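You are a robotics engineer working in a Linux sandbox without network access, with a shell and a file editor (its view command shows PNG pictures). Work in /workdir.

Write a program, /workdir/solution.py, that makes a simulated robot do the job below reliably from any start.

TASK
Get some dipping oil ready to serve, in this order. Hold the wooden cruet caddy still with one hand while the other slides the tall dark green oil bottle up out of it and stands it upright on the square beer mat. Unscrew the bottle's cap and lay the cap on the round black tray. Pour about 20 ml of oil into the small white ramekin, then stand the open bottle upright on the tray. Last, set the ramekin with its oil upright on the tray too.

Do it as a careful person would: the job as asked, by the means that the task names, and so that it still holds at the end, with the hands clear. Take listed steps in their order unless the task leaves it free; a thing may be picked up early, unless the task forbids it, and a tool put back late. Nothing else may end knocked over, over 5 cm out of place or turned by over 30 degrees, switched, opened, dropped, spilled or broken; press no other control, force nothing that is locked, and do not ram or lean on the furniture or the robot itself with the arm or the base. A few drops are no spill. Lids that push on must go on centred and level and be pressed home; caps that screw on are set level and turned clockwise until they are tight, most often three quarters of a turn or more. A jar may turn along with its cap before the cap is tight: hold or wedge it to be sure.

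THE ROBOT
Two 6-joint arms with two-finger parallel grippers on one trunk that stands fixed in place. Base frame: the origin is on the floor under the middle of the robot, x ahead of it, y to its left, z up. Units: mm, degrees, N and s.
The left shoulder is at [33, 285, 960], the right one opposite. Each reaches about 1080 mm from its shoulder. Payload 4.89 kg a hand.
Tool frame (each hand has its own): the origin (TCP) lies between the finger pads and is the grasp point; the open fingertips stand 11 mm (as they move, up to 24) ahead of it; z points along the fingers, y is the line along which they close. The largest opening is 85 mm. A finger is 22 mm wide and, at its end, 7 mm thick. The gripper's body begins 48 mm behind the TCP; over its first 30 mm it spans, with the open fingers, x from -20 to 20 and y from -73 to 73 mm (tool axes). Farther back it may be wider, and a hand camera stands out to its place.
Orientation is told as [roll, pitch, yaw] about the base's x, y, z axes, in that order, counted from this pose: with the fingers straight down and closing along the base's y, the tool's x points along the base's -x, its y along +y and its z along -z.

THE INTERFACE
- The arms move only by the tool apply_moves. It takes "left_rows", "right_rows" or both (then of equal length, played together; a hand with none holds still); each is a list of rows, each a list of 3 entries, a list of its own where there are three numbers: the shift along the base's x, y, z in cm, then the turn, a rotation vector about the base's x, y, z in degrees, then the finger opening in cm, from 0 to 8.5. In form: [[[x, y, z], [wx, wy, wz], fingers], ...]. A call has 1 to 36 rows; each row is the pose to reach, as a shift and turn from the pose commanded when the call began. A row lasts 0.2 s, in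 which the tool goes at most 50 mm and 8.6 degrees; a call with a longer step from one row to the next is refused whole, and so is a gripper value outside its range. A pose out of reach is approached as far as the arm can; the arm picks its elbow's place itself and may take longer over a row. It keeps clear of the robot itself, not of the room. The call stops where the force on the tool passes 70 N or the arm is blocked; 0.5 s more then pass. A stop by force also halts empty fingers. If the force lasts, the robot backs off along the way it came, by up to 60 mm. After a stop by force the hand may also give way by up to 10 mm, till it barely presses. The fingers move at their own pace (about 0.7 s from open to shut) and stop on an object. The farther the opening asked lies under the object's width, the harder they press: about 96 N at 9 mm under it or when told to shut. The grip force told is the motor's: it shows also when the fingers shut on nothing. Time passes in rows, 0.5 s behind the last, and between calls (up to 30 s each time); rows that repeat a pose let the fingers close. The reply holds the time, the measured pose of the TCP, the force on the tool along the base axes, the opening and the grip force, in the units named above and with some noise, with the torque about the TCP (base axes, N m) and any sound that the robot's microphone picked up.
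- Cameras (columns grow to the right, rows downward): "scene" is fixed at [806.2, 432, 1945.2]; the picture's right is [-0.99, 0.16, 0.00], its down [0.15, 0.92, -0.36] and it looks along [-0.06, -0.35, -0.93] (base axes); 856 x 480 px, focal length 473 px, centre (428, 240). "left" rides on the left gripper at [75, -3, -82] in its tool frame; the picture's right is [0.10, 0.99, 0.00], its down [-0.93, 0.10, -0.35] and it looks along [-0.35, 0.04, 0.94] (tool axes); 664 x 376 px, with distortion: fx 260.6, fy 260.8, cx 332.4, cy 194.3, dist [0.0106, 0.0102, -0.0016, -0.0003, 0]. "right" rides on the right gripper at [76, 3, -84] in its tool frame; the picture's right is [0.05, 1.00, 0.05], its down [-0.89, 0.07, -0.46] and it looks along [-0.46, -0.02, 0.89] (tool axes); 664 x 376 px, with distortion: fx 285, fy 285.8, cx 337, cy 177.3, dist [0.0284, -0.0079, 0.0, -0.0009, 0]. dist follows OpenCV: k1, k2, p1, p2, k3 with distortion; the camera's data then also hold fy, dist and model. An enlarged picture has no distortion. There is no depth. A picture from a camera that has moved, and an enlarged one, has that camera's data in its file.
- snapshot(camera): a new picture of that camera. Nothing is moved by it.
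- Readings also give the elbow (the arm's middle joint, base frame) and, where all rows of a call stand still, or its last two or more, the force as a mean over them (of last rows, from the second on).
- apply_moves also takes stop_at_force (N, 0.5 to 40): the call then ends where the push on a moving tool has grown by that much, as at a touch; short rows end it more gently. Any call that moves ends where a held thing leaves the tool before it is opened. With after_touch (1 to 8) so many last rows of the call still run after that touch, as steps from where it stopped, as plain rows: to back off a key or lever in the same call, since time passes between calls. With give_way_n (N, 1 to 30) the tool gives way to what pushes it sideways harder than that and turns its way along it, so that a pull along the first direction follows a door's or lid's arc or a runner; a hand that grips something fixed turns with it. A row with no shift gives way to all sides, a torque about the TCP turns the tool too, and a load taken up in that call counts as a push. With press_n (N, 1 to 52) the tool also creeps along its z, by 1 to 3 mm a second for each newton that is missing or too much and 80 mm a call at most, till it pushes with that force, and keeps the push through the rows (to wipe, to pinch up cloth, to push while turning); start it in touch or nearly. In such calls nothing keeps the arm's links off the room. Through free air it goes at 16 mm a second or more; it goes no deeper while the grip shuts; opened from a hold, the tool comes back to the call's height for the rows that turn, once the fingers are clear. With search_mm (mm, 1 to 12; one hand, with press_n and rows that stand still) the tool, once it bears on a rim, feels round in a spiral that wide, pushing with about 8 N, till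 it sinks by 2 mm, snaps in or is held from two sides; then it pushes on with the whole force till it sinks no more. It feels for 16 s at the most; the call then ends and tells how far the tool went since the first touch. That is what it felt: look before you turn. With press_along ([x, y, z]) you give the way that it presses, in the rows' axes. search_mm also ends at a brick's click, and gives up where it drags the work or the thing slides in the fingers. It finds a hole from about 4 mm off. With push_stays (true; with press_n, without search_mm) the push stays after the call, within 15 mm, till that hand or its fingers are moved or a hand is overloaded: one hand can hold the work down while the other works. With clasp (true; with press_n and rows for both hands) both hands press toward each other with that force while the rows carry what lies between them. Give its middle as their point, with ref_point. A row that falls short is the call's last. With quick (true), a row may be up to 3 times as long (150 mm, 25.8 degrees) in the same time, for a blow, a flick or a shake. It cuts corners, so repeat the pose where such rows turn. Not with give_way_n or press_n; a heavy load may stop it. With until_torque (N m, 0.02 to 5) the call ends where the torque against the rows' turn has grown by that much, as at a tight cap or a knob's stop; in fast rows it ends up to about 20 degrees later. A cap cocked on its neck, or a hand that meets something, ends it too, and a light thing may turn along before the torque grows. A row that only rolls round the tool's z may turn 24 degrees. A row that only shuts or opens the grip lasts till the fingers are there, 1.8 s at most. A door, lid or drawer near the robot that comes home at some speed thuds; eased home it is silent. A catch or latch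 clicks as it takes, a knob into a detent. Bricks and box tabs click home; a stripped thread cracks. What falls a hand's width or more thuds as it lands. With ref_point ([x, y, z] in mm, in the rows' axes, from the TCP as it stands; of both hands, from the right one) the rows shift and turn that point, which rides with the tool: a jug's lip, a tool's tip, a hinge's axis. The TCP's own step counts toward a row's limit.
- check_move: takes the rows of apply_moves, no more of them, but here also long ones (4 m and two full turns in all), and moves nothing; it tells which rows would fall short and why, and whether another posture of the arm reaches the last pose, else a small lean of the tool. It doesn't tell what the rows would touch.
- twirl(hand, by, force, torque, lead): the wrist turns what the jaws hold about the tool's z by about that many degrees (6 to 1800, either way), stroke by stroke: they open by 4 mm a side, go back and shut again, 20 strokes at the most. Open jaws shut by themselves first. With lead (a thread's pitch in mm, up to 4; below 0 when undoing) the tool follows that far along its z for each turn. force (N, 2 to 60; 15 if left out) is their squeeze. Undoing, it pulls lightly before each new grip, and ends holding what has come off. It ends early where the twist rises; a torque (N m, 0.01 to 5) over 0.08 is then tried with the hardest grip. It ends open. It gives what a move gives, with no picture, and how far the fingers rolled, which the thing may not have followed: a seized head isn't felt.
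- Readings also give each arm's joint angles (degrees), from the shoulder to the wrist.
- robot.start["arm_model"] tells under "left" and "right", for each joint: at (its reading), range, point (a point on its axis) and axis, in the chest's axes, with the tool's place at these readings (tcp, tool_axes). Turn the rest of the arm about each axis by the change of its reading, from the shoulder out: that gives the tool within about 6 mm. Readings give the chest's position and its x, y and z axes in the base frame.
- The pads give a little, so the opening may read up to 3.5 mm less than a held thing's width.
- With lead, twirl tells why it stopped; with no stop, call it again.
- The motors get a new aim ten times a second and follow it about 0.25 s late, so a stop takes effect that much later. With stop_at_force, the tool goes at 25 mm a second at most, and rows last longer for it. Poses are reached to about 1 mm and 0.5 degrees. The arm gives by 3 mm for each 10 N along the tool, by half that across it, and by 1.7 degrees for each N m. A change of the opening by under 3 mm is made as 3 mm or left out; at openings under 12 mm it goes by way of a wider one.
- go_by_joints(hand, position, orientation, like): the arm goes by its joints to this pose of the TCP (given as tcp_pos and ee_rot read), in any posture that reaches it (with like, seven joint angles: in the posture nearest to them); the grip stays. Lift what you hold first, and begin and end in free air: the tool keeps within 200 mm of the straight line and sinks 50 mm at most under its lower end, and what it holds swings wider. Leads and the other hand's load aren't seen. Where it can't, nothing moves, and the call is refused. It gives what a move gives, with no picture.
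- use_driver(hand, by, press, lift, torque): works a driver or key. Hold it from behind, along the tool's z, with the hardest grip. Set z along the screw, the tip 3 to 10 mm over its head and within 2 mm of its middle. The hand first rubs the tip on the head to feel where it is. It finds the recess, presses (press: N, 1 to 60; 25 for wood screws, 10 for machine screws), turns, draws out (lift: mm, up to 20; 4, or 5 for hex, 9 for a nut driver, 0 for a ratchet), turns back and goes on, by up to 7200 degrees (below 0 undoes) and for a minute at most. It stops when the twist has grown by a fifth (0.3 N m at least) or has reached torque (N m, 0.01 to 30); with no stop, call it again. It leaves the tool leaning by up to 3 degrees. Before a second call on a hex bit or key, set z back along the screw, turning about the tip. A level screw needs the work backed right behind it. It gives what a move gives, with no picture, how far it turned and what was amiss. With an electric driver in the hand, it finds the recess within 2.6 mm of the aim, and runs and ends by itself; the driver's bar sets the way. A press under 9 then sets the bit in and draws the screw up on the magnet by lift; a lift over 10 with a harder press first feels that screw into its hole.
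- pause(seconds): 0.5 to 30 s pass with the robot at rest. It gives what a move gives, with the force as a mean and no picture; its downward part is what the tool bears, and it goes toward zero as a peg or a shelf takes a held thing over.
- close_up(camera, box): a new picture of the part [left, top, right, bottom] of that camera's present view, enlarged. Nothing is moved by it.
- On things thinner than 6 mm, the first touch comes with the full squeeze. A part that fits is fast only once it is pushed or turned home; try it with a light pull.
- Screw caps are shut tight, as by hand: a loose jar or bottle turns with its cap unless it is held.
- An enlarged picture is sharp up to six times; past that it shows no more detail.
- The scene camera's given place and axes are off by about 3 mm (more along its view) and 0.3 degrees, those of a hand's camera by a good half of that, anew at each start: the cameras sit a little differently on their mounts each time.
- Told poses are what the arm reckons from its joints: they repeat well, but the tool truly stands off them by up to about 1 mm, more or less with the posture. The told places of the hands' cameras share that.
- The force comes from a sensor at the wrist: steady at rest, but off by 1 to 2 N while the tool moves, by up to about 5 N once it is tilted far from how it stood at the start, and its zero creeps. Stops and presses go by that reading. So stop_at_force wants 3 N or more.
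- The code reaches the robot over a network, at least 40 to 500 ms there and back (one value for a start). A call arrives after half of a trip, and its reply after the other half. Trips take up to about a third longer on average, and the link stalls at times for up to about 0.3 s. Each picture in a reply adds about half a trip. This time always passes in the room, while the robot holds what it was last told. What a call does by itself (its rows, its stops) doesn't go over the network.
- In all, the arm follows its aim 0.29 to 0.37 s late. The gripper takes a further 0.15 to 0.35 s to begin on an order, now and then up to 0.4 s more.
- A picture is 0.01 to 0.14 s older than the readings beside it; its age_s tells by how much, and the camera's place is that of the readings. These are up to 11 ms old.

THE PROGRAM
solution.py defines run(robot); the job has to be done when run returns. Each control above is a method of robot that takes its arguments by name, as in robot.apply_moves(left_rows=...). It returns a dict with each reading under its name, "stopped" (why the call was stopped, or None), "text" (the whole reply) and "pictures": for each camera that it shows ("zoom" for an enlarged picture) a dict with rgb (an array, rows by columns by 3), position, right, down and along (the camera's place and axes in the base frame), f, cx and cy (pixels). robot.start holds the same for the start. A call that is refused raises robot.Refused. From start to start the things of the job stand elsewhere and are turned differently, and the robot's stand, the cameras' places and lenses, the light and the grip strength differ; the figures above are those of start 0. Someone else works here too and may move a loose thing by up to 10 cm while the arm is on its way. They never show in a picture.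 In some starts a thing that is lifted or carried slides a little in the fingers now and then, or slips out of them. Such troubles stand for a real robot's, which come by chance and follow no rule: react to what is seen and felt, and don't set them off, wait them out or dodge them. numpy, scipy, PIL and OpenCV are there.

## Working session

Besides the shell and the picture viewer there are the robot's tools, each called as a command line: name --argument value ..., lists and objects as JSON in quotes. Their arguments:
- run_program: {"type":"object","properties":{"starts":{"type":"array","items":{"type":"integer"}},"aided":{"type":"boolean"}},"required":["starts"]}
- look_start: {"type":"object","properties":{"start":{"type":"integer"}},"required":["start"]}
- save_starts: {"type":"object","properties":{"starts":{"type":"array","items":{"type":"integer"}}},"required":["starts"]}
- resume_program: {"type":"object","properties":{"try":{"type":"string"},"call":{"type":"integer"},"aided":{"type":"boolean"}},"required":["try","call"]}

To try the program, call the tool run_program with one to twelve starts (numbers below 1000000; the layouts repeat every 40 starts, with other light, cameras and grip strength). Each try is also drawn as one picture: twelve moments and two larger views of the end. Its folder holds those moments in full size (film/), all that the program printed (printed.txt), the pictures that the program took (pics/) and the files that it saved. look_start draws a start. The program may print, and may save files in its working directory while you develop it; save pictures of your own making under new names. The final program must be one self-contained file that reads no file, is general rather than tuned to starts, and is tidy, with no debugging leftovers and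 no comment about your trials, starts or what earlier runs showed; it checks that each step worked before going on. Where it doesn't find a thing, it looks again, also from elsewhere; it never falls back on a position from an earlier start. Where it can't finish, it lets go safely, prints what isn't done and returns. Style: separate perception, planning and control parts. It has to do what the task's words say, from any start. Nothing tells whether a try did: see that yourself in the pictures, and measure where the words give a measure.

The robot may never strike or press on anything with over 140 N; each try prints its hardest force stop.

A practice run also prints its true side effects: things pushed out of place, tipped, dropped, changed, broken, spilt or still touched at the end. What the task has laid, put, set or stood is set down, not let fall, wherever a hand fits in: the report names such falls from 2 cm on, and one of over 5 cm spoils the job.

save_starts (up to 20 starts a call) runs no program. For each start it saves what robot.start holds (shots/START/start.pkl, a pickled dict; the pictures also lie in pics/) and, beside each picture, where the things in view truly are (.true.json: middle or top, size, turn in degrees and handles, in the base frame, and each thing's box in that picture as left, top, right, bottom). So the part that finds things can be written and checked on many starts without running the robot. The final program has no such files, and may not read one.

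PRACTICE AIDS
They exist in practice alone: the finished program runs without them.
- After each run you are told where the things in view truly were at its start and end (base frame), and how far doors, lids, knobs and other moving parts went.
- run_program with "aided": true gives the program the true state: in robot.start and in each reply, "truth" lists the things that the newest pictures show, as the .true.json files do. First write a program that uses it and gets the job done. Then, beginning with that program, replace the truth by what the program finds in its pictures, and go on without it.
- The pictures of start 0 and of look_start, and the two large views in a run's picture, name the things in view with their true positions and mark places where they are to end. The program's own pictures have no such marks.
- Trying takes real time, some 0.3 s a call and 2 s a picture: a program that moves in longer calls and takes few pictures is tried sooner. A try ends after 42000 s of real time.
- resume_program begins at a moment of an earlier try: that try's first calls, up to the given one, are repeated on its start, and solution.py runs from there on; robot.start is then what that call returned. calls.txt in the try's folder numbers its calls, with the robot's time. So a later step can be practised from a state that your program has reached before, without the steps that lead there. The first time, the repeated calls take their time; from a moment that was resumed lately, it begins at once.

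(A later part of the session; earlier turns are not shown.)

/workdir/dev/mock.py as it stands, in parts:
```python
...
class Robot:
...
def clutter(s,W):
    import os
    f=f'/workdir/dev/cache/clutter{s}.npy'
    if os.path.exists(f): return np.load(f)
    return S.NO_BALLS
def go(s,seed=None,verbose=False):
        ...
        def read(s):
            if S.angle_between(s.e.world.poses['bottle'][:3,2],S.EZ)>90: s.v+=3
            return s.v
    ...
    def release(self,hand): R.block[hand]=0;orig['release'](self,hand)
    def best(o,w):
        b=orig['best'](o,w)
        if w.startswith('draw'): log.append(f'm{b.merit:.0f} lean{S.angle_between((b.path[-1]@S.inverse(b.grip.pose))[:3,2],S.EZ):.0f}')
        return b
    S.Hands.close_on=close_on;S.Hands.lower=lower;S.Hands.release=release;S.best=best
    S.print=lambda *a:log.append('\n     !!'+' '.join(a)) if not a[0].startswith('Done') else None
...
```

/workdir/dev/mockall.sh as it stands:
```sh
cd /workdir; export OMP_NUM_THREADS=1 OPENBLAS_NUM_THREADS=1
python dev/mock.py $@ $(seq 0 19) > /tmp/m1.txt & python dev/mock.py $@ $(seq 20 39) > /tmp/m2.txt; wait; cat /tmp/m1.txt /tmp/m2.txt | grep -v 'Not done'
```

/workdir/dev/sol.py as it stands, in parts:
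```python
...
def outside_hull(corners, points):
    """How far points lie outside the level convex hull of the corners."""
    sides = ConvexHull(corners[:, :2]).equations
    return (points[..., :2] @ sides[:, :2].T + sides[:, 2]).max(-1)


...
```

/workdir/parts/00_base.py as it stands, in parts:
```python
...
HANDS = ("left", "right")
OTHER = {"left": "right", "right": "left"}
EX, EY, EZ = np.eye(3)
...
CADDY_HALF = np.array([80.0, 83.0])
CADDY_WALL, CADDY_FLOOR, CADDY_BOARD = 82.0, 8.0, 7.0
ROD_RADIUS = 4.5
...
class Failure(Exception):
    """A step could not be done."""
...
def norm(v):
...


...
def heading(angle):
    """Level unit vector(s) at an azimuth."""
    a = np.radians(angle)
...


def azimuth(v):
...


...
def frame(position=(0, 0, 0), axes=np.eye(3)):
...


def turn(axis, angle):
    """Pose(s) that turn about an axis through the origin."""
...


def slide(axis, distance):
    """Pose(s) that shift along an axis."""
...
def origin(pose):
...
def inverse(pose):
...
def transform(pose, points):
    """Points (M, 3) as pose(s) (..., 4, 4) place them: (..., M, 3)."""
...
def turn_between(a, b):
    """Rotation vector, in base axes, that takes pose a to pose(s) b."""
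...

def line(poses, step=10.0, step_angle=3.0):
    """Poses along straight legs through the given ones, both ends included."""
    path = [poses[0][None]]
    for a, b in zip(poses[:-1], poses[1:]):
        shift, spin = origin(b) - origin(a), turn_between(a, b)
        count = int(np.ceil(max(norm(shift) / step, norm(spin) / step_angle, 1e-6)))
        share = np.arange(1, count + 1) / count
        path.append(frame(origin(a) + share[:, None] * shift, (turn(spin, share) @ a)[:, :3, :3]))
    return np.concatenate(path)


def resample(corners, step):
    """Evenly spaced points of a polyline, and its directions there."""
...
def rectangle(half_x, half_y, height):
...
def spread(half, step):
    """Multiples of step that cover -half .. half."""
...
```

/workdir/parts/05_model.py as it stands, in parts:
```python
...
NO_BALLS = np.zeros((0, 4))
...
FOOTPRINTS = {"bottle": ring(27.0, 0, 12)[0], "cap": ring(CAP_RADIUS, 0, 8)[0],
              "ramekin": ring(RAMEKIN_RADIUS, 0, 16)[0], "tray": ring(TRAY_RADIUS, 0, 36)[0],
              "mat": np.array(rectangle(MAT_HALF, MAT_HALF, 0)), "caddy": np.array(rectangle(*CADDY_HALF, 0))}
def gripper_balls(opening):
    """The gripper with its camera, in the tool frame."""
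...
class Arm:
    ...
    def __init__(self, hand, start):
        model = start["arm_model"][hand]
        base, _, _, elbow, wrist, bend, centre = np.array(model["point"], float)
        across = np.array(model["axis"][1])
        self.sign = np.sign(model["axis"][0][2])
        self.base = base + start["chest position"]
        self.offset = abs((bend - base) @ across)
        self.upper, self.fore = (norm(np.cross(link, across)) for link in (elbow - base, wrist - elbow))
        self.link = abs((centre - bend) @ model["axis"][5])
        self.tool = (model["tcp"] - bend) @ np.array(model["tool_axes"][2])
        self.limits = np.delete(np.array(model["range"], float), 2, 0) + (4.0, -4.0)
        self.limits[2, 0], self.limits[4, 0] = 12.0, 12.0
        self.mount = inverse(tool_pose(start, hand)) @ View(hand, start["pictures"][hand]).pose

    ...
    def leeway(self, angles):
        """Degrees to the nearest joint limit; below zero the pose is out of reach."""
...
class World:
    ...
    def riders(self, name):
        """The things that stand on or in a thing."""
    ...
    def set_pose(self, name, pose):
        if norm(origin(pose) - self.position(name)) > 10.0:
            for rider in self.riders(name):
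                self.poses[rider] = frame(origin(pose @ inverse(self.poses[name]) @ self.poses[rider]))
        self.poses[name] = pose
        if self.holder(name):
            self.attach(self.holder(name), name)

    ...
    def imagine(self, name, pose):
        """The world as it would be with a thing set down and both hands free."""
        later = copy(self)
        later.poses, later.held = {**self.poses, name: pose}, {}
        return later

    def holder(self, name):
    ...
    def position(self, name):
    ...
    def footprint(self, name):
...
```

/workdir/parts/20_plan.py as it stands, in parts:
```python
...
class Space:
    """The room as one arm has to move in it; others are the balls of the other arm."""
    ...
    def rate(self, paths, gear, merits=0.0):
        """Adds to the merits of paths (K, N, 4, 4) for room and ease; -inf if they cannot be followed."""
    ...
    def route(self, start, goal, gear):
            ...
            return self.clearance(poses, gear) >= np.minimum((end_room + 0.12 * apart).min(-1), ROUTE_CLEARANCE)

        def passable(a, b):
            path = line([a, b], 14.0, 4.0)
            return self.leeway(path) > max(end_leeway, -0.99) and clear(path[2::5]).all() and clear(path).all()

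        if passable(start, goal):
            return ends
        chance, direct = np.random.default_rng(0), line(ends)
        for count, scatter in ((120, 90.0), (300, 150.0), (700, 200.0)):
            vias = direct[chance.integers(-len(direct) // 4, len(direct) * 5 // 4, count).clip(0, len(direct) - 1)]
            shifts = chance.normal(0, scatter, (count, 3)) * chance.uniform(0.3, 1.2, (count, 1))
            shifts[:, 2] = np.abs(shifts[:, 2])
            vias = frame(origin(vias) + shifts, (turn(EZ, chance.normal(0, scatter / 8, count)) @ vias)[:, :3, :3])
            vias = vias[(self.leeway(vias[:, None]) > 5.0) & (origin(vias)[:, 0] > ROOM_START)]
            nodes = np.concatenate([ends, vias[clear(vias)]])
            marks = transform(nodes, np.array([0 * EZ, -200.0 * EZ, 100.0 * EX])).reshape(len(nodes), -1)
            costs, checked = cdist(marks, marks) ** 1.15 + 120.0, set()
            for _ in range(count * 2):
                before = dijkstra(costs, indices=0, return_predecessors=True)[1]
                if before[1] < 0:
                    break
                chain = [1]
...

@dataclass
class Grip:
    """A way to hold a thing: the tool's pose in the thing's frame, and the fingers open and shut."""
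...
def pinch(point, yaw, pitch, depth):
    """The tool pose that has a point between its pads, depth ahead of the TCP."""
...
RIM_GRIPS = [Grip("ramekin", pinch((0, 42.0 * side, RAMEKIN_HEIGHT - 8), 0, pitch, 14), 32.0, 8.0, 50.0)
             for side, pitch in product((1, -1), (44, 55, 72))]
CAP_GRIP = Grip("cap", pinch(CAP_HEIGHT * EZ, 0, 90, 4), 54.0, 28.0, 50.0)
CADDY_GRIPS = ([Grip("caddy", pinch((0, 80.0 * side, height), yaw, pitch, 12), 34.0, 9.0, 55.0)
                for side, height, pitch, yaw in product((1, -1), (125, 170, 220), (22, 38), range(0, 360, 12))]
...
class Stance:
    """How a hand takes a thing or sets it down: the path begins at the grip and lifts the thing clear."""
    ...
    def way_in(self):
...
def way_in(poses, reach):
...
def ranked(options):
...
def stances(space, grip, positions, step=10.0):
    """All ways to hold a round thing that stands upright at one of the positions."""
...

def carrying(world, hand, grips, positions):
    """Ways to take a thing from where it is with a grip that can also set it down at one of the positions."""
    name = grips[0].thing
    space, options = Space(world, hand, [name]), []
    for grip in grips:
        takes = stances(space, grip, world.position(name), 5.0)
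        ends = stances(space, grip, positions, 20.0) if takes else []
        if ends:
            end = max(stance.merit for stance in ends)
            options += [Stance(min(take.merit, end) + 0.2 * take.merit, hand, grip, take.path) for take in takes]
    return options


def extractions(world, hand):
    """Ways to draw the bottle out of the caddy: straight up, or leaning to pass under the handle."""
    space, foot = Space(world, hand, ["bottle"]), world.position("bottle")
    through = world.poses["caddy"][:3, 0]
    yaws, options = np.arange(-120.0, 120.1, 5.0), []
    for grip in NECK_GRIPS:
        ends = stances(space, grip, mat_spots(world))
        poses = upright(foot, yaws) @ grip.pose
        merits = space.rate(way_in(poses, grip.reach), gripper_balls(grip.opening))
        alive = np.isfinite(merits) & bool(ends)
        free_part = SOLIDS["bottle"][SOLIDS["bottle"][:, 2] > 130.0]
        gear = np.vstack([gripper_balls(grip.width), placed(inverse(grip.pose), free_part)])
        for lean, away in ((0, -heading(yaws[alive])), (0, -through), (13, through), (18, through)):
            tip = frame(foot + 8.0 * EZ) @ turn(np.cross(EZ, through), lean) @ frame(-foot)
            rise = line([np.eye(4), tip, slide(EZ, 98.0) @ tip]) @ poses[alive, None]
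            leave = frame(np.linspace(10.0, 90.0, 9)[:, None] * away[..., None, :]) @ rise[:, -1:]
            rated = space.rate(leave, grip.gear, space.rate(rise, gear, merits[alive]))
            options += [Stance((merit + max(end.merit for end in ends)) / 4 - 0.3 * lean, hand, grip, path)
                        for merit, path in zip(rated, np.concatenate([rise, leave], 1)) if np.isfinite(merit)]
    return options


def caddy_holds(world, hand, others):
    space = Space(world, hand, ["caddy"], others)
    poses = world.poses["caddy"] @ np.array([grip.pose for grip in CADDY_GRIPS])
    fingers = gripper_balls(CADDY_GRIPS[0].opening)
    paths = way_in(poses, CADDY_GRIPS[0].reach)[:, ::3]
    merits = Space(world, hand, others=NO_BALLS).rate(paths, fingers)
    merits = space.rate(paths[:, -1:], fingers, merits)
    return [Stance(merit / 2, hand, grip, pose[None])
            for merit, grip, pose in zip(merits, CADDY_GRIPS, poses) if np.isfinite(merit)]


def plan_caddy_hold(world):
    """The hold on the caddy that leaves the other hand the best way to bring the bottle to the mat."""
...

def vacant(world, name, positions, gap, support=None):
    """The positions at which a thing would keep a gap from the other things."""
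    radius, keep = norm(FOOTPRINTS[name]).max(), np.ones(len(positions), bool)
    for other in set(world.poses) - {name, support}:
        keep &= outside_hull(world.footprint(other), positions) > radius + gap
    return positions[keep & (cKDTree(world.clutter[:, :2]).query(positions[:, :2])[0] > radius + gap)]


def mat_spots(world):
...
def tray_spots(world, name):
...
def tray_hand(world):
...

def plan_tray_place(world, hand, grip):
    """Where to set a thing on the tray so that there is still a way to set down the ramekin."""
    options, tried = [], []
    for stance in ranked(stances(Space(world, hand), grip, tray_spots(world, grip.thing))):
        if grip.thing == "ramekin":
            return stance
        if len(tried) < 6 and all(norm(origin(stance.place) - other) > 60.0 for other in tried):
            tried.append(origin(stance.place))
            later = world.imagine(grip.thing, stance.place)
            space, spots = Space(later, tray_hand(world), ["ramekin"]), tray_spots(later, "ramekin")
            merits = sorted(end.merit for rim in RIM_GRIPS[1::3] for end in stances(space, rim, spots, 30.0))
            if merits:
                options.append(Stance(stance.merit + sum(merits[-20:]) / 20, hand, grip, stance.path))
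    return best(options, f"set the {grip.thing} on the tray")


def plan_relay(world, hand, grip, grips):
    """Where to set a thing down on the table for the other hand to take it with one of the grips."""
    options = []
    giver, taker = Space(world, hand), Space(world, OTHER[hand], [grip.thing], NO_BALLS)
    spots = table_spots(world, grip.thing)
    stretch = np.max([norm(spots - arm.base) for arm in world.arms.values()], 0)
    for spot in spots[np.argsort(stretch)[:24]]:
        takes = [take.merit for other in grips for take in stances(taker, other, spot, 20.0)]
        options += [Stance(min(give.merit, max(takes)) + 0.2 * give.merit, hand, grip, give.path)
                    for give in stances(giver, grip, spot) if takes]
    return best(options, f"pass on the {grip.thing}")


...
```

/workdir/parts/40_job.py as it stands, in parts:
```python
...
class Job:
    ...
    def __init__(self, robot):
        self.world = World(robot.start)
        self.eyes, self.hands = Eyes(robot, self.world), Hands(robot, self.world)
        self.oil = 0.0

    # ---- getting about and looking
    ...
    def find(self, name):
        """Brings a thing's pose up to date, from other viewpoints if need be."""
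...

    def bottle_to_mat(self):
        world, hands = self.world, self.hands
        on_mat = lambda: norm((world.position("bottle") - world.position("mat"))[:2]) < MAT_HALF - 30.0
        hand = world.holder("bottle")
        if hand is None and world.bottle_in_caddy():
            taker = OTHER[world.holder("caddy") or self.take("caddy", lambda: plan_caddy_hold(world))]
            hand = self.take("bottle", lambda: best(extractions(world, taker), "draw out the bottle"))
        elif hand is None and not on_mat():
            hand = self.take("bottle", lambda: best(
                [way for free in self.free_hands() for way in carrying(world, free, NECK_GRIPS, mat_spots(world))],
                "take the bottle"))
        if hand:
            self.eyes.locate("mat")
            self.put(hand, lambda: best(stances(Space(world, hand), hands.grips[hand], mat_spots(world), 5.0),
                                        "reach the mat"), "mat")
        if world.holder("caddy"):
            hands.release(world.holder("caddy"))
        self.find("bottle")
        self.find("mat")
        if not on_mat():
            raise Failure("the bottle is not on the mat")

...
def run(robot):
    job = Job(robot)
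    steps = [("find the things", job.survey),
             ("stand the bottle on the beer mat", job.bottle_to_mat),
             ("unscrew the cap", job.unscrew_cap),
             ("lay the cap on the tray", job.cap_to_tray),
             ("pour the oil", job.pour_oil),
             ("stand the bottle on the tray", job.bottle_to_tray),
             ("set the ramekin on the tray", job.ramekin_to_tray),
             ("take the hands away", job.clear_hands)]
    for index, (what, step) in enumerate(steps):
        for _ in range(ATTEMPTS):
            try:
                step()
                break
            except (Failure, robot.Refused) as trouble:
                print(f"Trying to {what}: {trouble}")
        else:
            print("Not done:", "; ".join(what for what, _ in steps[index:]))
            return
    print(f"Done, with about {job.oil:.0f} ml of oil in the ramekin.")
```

```bash
cd /workdir && python - <<'E'
p='/workdir/parts/00_base.py';s=open(p).read()
s=s.replace('''def line(poses, step=10.0, step_angle=3.0):''','''def blend(a, b, shares):
    """Poses at these shares of the straight way from a to b."""
    return frame(origin(a) + shares[:, None] * (origin(b) - origin(a)), (turn(turn_between(a, b), shares) @ a)[:, :3, :3])


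def line(poses, step=10.0, step_angle=3.0):''').replace('''        shift, spin = origin(b) - origin(a), turn_between(a, b)
        count = int(np.ceil(max(norm(shift) / step, norm(spin) / step_angle, 1e-6)))
        share = np.arange(1, count + 1) / count
        path.append(frame(origin(a) + share[:, None] * shift, (turn(spin, share) @ a)[:, :3, :3]))
''','''        count = np.ceil(max(norm(origin(b) - origin(a)) / step, norm(turn_between(a, b)) / step_angle, 1e-6))
        path.append(blend(a, b, np.arange(1, count + 1) / count))
''')
open(p,'w').write(s)
p='/workdir/parts/20_plan.py';s=open(p).read()
a=s.index("        chance, direct = np.random");b=s.index("            vias = vias[(self.leeway")
s=s[:a]+'''        chance = np.random.default_rng(0)
        for count, scatter, height in ((100, 80.0, 120.0), (160, 110.0, 420.0), (600, 170.0, 480.0)):
            vias = blend(start, goal, chance.uniform(-0.25, 1.25, count).clip(0, 1))
            shifts = chance.normal(0, scatter, (count, 3)) * chance.uniform(0.3, 1.2, (count, 1))
            shifts[:, 2] = chance.uniform(0, height, count)
            vias = frame(origin(vias) + shifts, (turn(EZ, chance.normal(0, scatter / 7, count)) @ vias)[:, :3, :3])
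            vias = np.concatenate([vias, *(slide(EZ, np.arange(60.0, height + 1, 60.0)) @ ends[:, None])])
'''+s[b:]
a=s.index("def carrying(");b=s.index("def extractions(")
s=s[:a]+'''def favour_direct(space, start, ends):
    """The stances, with less merit for those that the load cannot be carried straight to."""
    paths = np.array([blend(start, end.path[-1], np.linspace(0.1, 0.9, 9)) for end in ends])
    blocked = np.isinf(space.rate(paths, ends[0].grip.gear + (0, 0, 0, 16.0))) if ends else []
    return [replace(end, merit=end.merit - 10.0 * detour) for end, detour in zip(ends, blocked)]


def carrying(world, hand, grips, positions):
    """Ways to take a thing from where it is with a grip that can also set it down at one of the positions."""
    name = grips[0].thing
    space, options = Space(world, hand, [name]), []
    for grip in grips:
        takes = ranked(stances(space, grip, world.position(name), 5.0))
        ends = favour_direct(space, takes[0].path[-1], stances(space, grip, positions, 25.0)) if takes else []
        if ends:
            end = max(stance.merit for stance in ends)
            options += [replace(take, merit=min(take.merit, end) + 0.2 * take.merit) for take in takes]
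    return options


'''+s[b:]
a=s.index("def plan_tray_place(");b=s.index("def plan_relay(")
s=s[:a]+'''def ramekin_prospect(world):
    """The merit of the best way to get the ramekin onto the tray, straight or by passing it on."""
    spots, grips = tray_spots(world, "ramekin")[::2], RIM_GRIPS[::3]
    merits = [way.merit for hand in HANDS for way in carrying(world, hand, grips, spots)]
    space = Space(world, tray_hand(world), ["ramekin"])
    return max(merits or [end.merit - 10.0 for grip in grips for end in stances(space, grip, spots, 25.0)], default=-100.0)


def plan_tray_place(world, hand, grip):
    """Where to set a thing on the tray so that there is still a way to set down the ramekin."""
    space, options = Space(world, hand), []
    ends = favour_direct(space, world.tools[hand], stances(space, grip, tray_spots(world, grip.thing), 12.0))
    for end in ranked(replace(end, merit=end.merit - 0.01 * norm(origin(end.path[0] - world.tools[hand]))) for end in ends):
        if grip.thing == "ramekin":
            return end
        if len(options) < 6 and all(norm(origin(end.place - other.place)) > 70.0 for other in options):
            options.append(replace(end, merit=end.merit + ramekin_prospect(world.imagine(grip.thing, end.place))))
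    return best(options, f"set the {grip.thing} on the tray")


'''+s[b:]
a=s.index("CADDY_GRIPS = (");b=s.index("@dataclass\nclass Stance")
s=s[:a]+'''POST_GRIPS = [Grip("caddy", pinch((0, 80.0 * side, height), yaw, pitch, 13), 34.0, 2 * ROD_RADIUS, 55.0)
              for side, height, pitch, yaw in product((1, -1), (125, 170, 220), (20, 38), range(0, 360, 10))]
WALL_GRIPS = [Grip("caddy", pinch(point, azimuth(way * along), pitch, 15), 27.0, CADDY_BOARD, 45.0)
              for point, along in zip(*resample(rectangle(*(CADDY_HALF - CADDY_BOARD / 2), CADDY_WALL - 7), 22.0))
              for way, pitch in product((1, -1), (36, 48, 65))]


'''+s[b:]
a=s.index("def caddy_holds(");b=s.index("def vacant(")
s=s[:a]+'''def caddy_holds(world, hand, grips, others=NO_BALLS):
    """Ways to pinch the caddy with grips of one kind, clear of the others, balls of the other arm."""
    poses = world.poses["caddy"] @ np.array([grip.pose for grip in grips])
    merits = Space(world, hand, others=NO_BALLS).rate(way_in(poses, grips[0].reach)[:, ::2], gripper_balls(grips[0].opening))
    merits = Space(world, hand, ["caddy"], others).rate(poses[:, None], gripper_balls(grips[0].width), merits)
    return [Stance(merit / 2, hand, grip, pose[None])
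            for merit, grip, pose in zip(merits, grips, poses) if np.isfinite(merit)]


def steadying_holds(world):
    """The holds on the caddy that leave the other hand a way to bring the bottle to the mat."""
    options = []
    for hand in HANDS:
        space, tried = Space(world, hand, ["bottle"]), []
        for take in ranked(extractions(world, hand)):
            wrist = origin(take.path[0] @ slide(EZ, -200.0))
            if len(tried) < 4 and all(norm(wrist - other) > 45.0 for other in tried):
                tried.append(wrist)
                end = best(stances(space, take.grip, mat_spots(world)), "reach the mat")
                sweep = np.vstack([take.sweep(space), end.sweep(space)])
                options += [replace(hold, merit=(hold.merit + 3 * take.merit) / 4 - 4.0 * (hand == tray_hand(world)))
                            for hold in caddy_holds(world, OTHER[hand], POST_GRIPS, sweep)
                            or caddy_holds(world, OTHER[hand], WALL_GRIPS, sweep)]
    return options


def caddy_slides(world, goal):
    """Ways to slide the caddy to a pose, held by its wall."""
    track = blend(world.poses["caddy"], goal, np.linspace(0.0, 1.0, 7))
    border = transform(track, resample(FOOTPRINTS["caddy"], 8.0)[0])
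    gaps = np.min([outside_hull(world.footprint(name), border) for name in ("mat", "tray", "ramekin")]
                  + [cKDTree(world.clutter[:, :2]).query(border[..., :2])[0]], (0, 2))
    if gaps.min() < min(gaps[0] - 1.0, 14.0) or outside_hull(world.table, origin(goal)) > -45.0:
        return []
    options = []
    for hand in HANDS:
        space = Space(world, hand, ["caddy", *world.riders("caddy")])
        for hold in ranked(caddy_holds(world, hand, WALL_GRIPS))[:40]:
            path = track @ hold.grip.pose
            merit = space.rate(path[None], gripper_balls(hold.grip.opening), hold.merit)[0]
            if np.isfinite(merit) and space.leeway(way_in(path[-1], hold.grip.reach)) > 0:
                options.append(replace(hold, merit=merit, path=path))
    return options


def plan_caddy_place(world):
    """The least turn and shift of the caddy that brings it and the bottle within reach of both hands."""
    caddy = world.poses["caddy"]
    nearer = azimuth(world.arms[OTHER[tray_hand(world)]].base - origin(caddy))
    shifts = [0 * EX] + [length * heading(nearer + aside) for length, aside in product((35, 70, 105, 140), (-70, -35, 0, 35))]
    for shift, angle in sorted(product(shifts, spread(75.0, 15.0)), key=lambda move: norm(move[0]) + 0.6 * abs(move[1])):
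        goal = frame(shift) @ caddy @ turn(EZ, angle)
        if caddy_slides(world, goal) and any(hold.merit > 36.0 for hold in steadying_holds(world.imagine("caddy", goal))):
            return goal
    raise Failure("no way was found to hold the caddy and draw out the bottle")


'''+s[b:]
open(p,'w').write(s)
p='/workdir/parts/05_model.py';s=open(p).read()
s=s.replace('''        later.poses, later.held = {**self.poses, name: pose}, {}
''','''        later.poses, later.held = dict(self.poses), {}
        later.set_pose(name, pose)
''').replace("if norm(origin(pose) - self.position(name)) > 10.0:","if norm(transform(pose, FOOTPRINTS[name]) - self.footprint(name)).max() > 10.0:").replace("self.limits[2, 0], self.limits[4, 0] = 12.0, 12.0","self.limits[2, 0], self.limits[4, 0] = 10.0, 12.0")
open(p,'w').write(s)
p='/workdir/parts/40_job.py';s=open(p).read()
s=s.replace('''            taker = OTHER[world.holder("caddy") or self.take("caddy", lambda: plan_caddy_hold(world))]
''','''            taker = OTHER[self.steady_caddy()]
''').replace('''    def bottle_to_mat(self):''','''    def slide_caddy(self, goal):
        hand = self.take("caddy", lambda: best(caddy_slides(self.world, goal), "slide the caddy"))
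        self.hands.release(hand)
        self.world.set_pose("caddy", goal)
        self.find("caddy")

    def steady_caddy(self):
        """Takes hold of the caddy, after sliding it round if both hands cannot get at it; returns the hand."""
        world = self.world
        if world.holder("caddy"):
            self.hands.release(world.holder("caddy"))
        if not steadying_holds(world):
            self.caddy_places.append(world.poses["caddy"])
            self.slide_caddy(plan_caddy_place(world))
        return self.take("caddy", lambda: best(steadying_holds(world), "hold the caddy"))

    def put_caddy_back(self):
        while self.caddy_places:
            self.slide_caddy(self.caddy_places[-1])
            self.caddy_places.pop()

    def bottle_to_mat(self):''').replace("        self.oil = 0.0\n","        self.caddy_places = []      # where the caddy was slid from\n        self.oil = 0.0\n").replace('''             ("unscrew the cap"''','''             ("leave the caddy in its place", job.put_caddy_back),
             ("unscrew the cap"''')
open(p,'w').write(s)
p='/workdir/dev/mock.py';s=open(p).read()
s=s.replace("        return b\n","        if w.startswith('slide'): c=b.path[[0,-1]]@S.inverse(b.grip.pose);log.append(f'SLIDE({S.norm(S.origin(c[1]-c[0])):.0f},{S.turn_between(*c)[2]:.0f})')\n        return b\n")
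open(p,'w').write(s)
E
sh dev/build.sh; sh dev/mockall.sh
```

```text
 0 cpu10 sim218 L+cad(48) m41 lean0 R+bot(20) R-(47) R+bot(40) L-(52) watch(245,41,-136) R-(44) L+ram(55) L-(52)
   slow route 3.1 left ramekin [ 756. -210.  837.  925.  282.  842.] [-55. -54.] [ 30.  60.  60. 152.  76. -21.  -8.  54.  68. 139.  60. -57.] [34. 37.] [ 500. -358. 1232.] [806. 181. 757.]
 1 cpu10 sim224 L+cad(49) m41 lean0 R+bot(31) R-(50) R+bot(35) L-(48) watch(335,41,-148) R-(43) L+ram(45) L-(48)
   slow route 4.8 left ramekin [ 733. -203.  821.  805.  494.  826.] [-65.   6.] [ 29.  58.  64. 152.  70. -31. -18.  41. 102. 178.  83. -10.] [34. 37.] [ 500. -336. 1216.] [720. 362. 741.]
 2 cpu10 sim228 L+cad(51) m44 lean0 R+bot(39) R-(50) R+bot(48) L-(55) watch(335,41,-148) R-(33) L+ram(47) L-(58)
   slow route 2.4 right bottle [ 848.   79. 1132.  906. -195. 1056.] [-10.   0.] [ 33.  51.  47. 150. 126.  25.   8.  40.  80. 180.  97.   4.] [21. 35.] [862.  -9. 873.] [855.  78. 858.]
 3 cpu14 sim259 SLIDE(0,15) L+cad(43) L+cad(40) m37 lean0 R+bot(22) R-(66) SLIDE(0,-15) L+cad(50) R+bot(47) L-(51) watch(245,41,-162) R-(35) L+ram(56) L-(51)
 4 cpu3 sim51 SLIDE(0,-15) L+cad(53) L+cad(55) m37 lean0 R+bot(17) R-(32) 
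     !!Trying to leave the caddy in its place: no way was found to slide the caddy 
 5 cpu4 sim219 L+cad(8) m45 lean0 R+bot(46) R-(50) R+bot(51) L-(58) watch(335,41,-116) R-(29) R+ram(48) R-(37)
   slow route 2.1 right bottle [1016. -223.  895.  725.  128.  887.] [25. 10.] [ -2.  65.  60. 188.  65. -12.  37.  57.  81. 200. 114.  12.] [35. 26.] [ 500.  294. 1216.] [1018. -222.  774.]
   slow route 3.2 left ramekin [ 796. -184.  820.  893.  367.  825.] [-5.  6.] [ 37.  67.  54. 162. 112.  23.  -5.  51.  89. 187.  90.   0.] [34. 38.] [ 500. -347. 1216.] [820. 235. 741.]
 6 cpu13 sim230 L+cad(58) m34 lean18 R+bot(31) R-(46) R+bot(39) L-(45) watch(245,41,-141) R-(27) L+ram(37) L-(53)
 7 cpu10 sim216 L+cad(48) m44 lean0 R+bot(51) R-(50) R+bot(51) L-(51) watch(336,49,-122) R-(45) L+ram(42) L-(47)
 8 cpu10 sim241 L+cad(49) m44 lean0 R+bot(45) R-(49) R+bot(46) L-(66) watch(245,41,-162) R-(50) L+bot(54) L-(53) L+ram(48) L-(61)
 9 cpu6 sim109 R+cad(31) m45 lean0 L+bot(53) L-(40) L+bot(39) R-(42) 
     !!Trying to pour the oil: no way was found to pour into the ramekin 
10 cpu7 sim218 L+cad(48) m45 lean0 R+bot(43) R-(46) R+bot(37) L-(54) watch(335,41,-94) R-(42) L+ram(44) L-(59)
11 cpu8 sim221 L+cad(51) m25 lean13 R+bot(8) R-(49) R+bot(42) L-(55) watch(245,41,-152) R-(30) L+ram(60) L-(48)
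12 cpu8 sim224 L+cad(46) m37 lean18 R+bot(34) R-(53) R+bot(35) L-(50) watch(245,41,-144) R-(45) L+ram(44) L-(48)
13 cpu8 sim217 L+cad(49) m42 lean0 R+bot(29) R-(48) R+bot(43) L-(56) watch(245,41,-136) R-(48) L+ram(46) L-(50)
   slow route 2.9 right bottle [ 991. -102.  881.  770.  349.  898.] [-0. 30.] [ 14.  69.  54. 188. 103. -38.  43.  79.  31. 174. 101.   5.] [33. 37.] [ 500.  393. 1216.] [1007. -178.  787.]
   slow route 1.9 right 0 [711. 315. 894. 952. -30. 818.] [30. 30.] [ 44.  68.  55. 188. 102.   6.  13.  66.  57. 168.  78. -12.] [21. 13.] [ 500.  393. 1216.] [772. 350. 741.]
   slow route 3.7 left ramekin [ 809. -150.  821.  866.  394.  826.] [-35. -90.] [  28.   61.   60.  156.   86.   -6.  -17.   55.   59.  102.   57. -111.] [34. 38.] [ 500. -307. 1216.] [772. 350. 741.]
14 cpu15 sim257 L+cad(58) m36 lean0 R+bot(9) R-(53) R+bot(48) L-(65) watch(336,49,-176) R-(19) R+ram(33) R-(50) L+ram(44) L-(45)
15 cpu7 sim224 L+cad(53) m43 lean0 R+bot(24) R-(44) R+bot(43) L-(52) watch(245,41,-136) R-(19) L+ram(45) L-(51)
16 cpu8 sim223 L+cad(50) m47 lean0 R+bot(50) R-(50) R+bot(45) L-(55) watch(245,41,-132) R-(7) L+ram(64) L-(48)
17 cpu8 sim230 L+cad(46) m35 lean0 R+bot(9) R-(51) R+bot(46) L-(64) watch(245,41,-141) R-(43) L+ram(40) L-(55)
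   slow route 4.8 left ramekin [ 827. -188.  828.  845.  426.  833.] [-25. -18.] [ 32.  67.  53. 167.  95.   5. -18.  46.  99. 185.  65. -27.] [34. 38.] [ 500. -312. 1224.] [693. 345. 749.]
18 cpu11 sim226 L+cad(47) m44 lean0 R+bot(41) R-(29) R+bot(15) L-(45) watch(245,41,-136) R-(39) L+ram(38) L-(53)
19 cpu8 sim240 L+cad(31) m42 lean0 R+bot(24) R-(50) R+bot(55) L-(44) watch(245,41,-146) R-(55) L+bot(52) L-(54) L+ram(44) L-(48)
20 cpu7 sim246 L+cad(41) m37 lean0 R+bot(14) R-(49) R+bot(50) L-(65) watch(245,41,-168) R-(52) L+bot(52) L-(51) L+ram(49) L-(62)
   slow route 4.6 left ramekin [ 805. -135.  822.  839.  449.  827.] [-15. -42.] [ 31.  61.  60. 155.  99.  13. -21.  44.  90. 151.  59. -59.] [34. 37.] [ 500. -282. 1217.] [705. 402. 742.]
21 cpu10 sim206 L+cad(55) m30 lean18 R+bot(20) R-(49) R+bot(44) L-(53) watch(245,41,-126) R-(28) L+ram(44) 
     !!Trying to set the ramekin on the tray: the left hand finds no clear way 
22 cpu47 sim275 SLIDE(70,0) L+cad(63) L+cad(44) m39 lean0 R+bot(13) R-(37) SLIDE(70,0) L+cad(61) R+bot(38) L-(54) watch(245,41,149) R-(36) L+bot(53) L-(47) L+ram(48) L-(48)
23 cpu11 sim223 L+cad(54) m30 lean13 R+bot(15) R-(50) R+bot(51) L-(61) watch(245,41,-152) R-(45) L+ram(60) L-(51)
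24 cpu6 sim227 R+cad(49) m45 lean0 L+bot(45) L-(51) L+bot(50) R-(22) watch(445,41,111) L-(40) R+bot(46) R-(45) L+ram(47) 
     !!Trying to set the ramekin on the tray: no way was found to pass on the ramekin 
   slow route 3.1 left ramekin [ 872. -149.  824.  960.  263.  829.] [-25. -42.] [ 28.  69.  50. 165.  92.   2.  -7.  59.  68. 161.  57. -39.] [34. 38.] [ 500. -404. 1220.] [811. 211. 745.]
25 cpu8 sim222 L+cad(8) m43 lean0 R+bot(42) R-(48) R+bot(46) L-(63) watch(245,41,-136) R-(40) L+ram(36) L-(45)
26 cpu7 sim219 L+cad(51) m40 lean0 R+bot(22) R-(51) R+bot(47) L-(46) watch(245,41,-132) R-(42) L+ram(47) L-(48)
27 cpu7 sim230 L+cad(52) m37 lean18 R+bot(51) R-(52) R+bot(34) L-(40) watch(245,41,-134) R-(28) L+ram(47) L-(54)
28 cpu10 sim218 L+cad(42) m44 lean0 R+bot(55) R-(49) R+bot(48) L-(62) watch(245,41,-136) R-(13) L+ram(57) L-(56)
29 cpu30 sim280 SLIDE(35,-45) L+cad(65) L+cad(46) m40 lean0 R+bot(12) R-(44) SLIDE(35,45) L+cad(53) R+bot(41) L-(66) watch(245,41,-152) R-(44) L+bot(50) L-(48) L+ram(51) L-(58)
   slow route 2.3 right bottle [ 869.  -14. 1101. 1036. -367. 1025.] [-45. -10.] [ 31.  60.  29. 111. 147.  64.  -3.  55.  56. 171.  96.   3.] [37. 35.] [ 853. -160.  874.] [874. -19. 859.]
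30 cpu8 sim235 L+cad(35) m40 lean0 R+bot(22) R-(48) R+bot(39) L-(46) watch(445,41,-138) R-(32) L+ram(36) L-(56)
31 cpu8 sim242 L+cad(50) m39 lean0 R+bot(19) R-(50) R+bot(51) L-(47) watch(245,41,-136) R-(51) L+bot(52) L-(56) L+ram(49) L-(58)
32 cpu10 sim220 L+cad(48) m46 lean0 R+bot(65) R-(43) R+bot(36) L-(52) watch(335,41,-148) R-(41) L+ram(54) L-(61)
33 cpu15 sim252 SLIDE(35,15) L+cad(25) L+cad(47) m35 lean18 R+bot(16) R-(48) SLIDE(35,-15) L+cad(44) R+bot(50) L-(55) watch(245,41,-136) R-(35) L+ram(54) L-(47)
34 cpu7 sim220 L+cad(48) m46 lean0 R+bot(48) R-(30) R+bot(26) L-(62) watch(245,41,-142) R-(36) L+ram(45) L-(47)
35 cpu10 sim218 L+cad(45) m35 lean18 R+bot(27) R-(56) R+bot(54) L-(53) watch(245,41,178) R-(36) L+ram(47) L-(52)
36 cpu33 sim87 SLIDE(105,-15) L+cad(55) R+cad(48) m40 lean0 L+bot(22) L-(13) SLIDE(105,15) L+cad(54) 
     !!Trying to unscrew the cap: no way was found to take the bottle 
37 cpu8 sim218 L+cad(48) m38 lean0 R+bot(18) R-(52) R+bot(45) L-(54) watch(245,41,-136) R-(35) L+ram(57) L-(47)
38 cpu6 sim223 L+cad(17) m38 lean18 R+bot(46) R-(45) R+bot(47) L-(46) watch(245,41,-136) R-(39) L+ram(46) L-(44)
39 cpu9 sim216 L+cad(48) m45 lean0 R+bot(39) R-(50) R+bot(51) L-(53) watch(245,41,-136) R-(16) L+ram(62) L-(52)
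```

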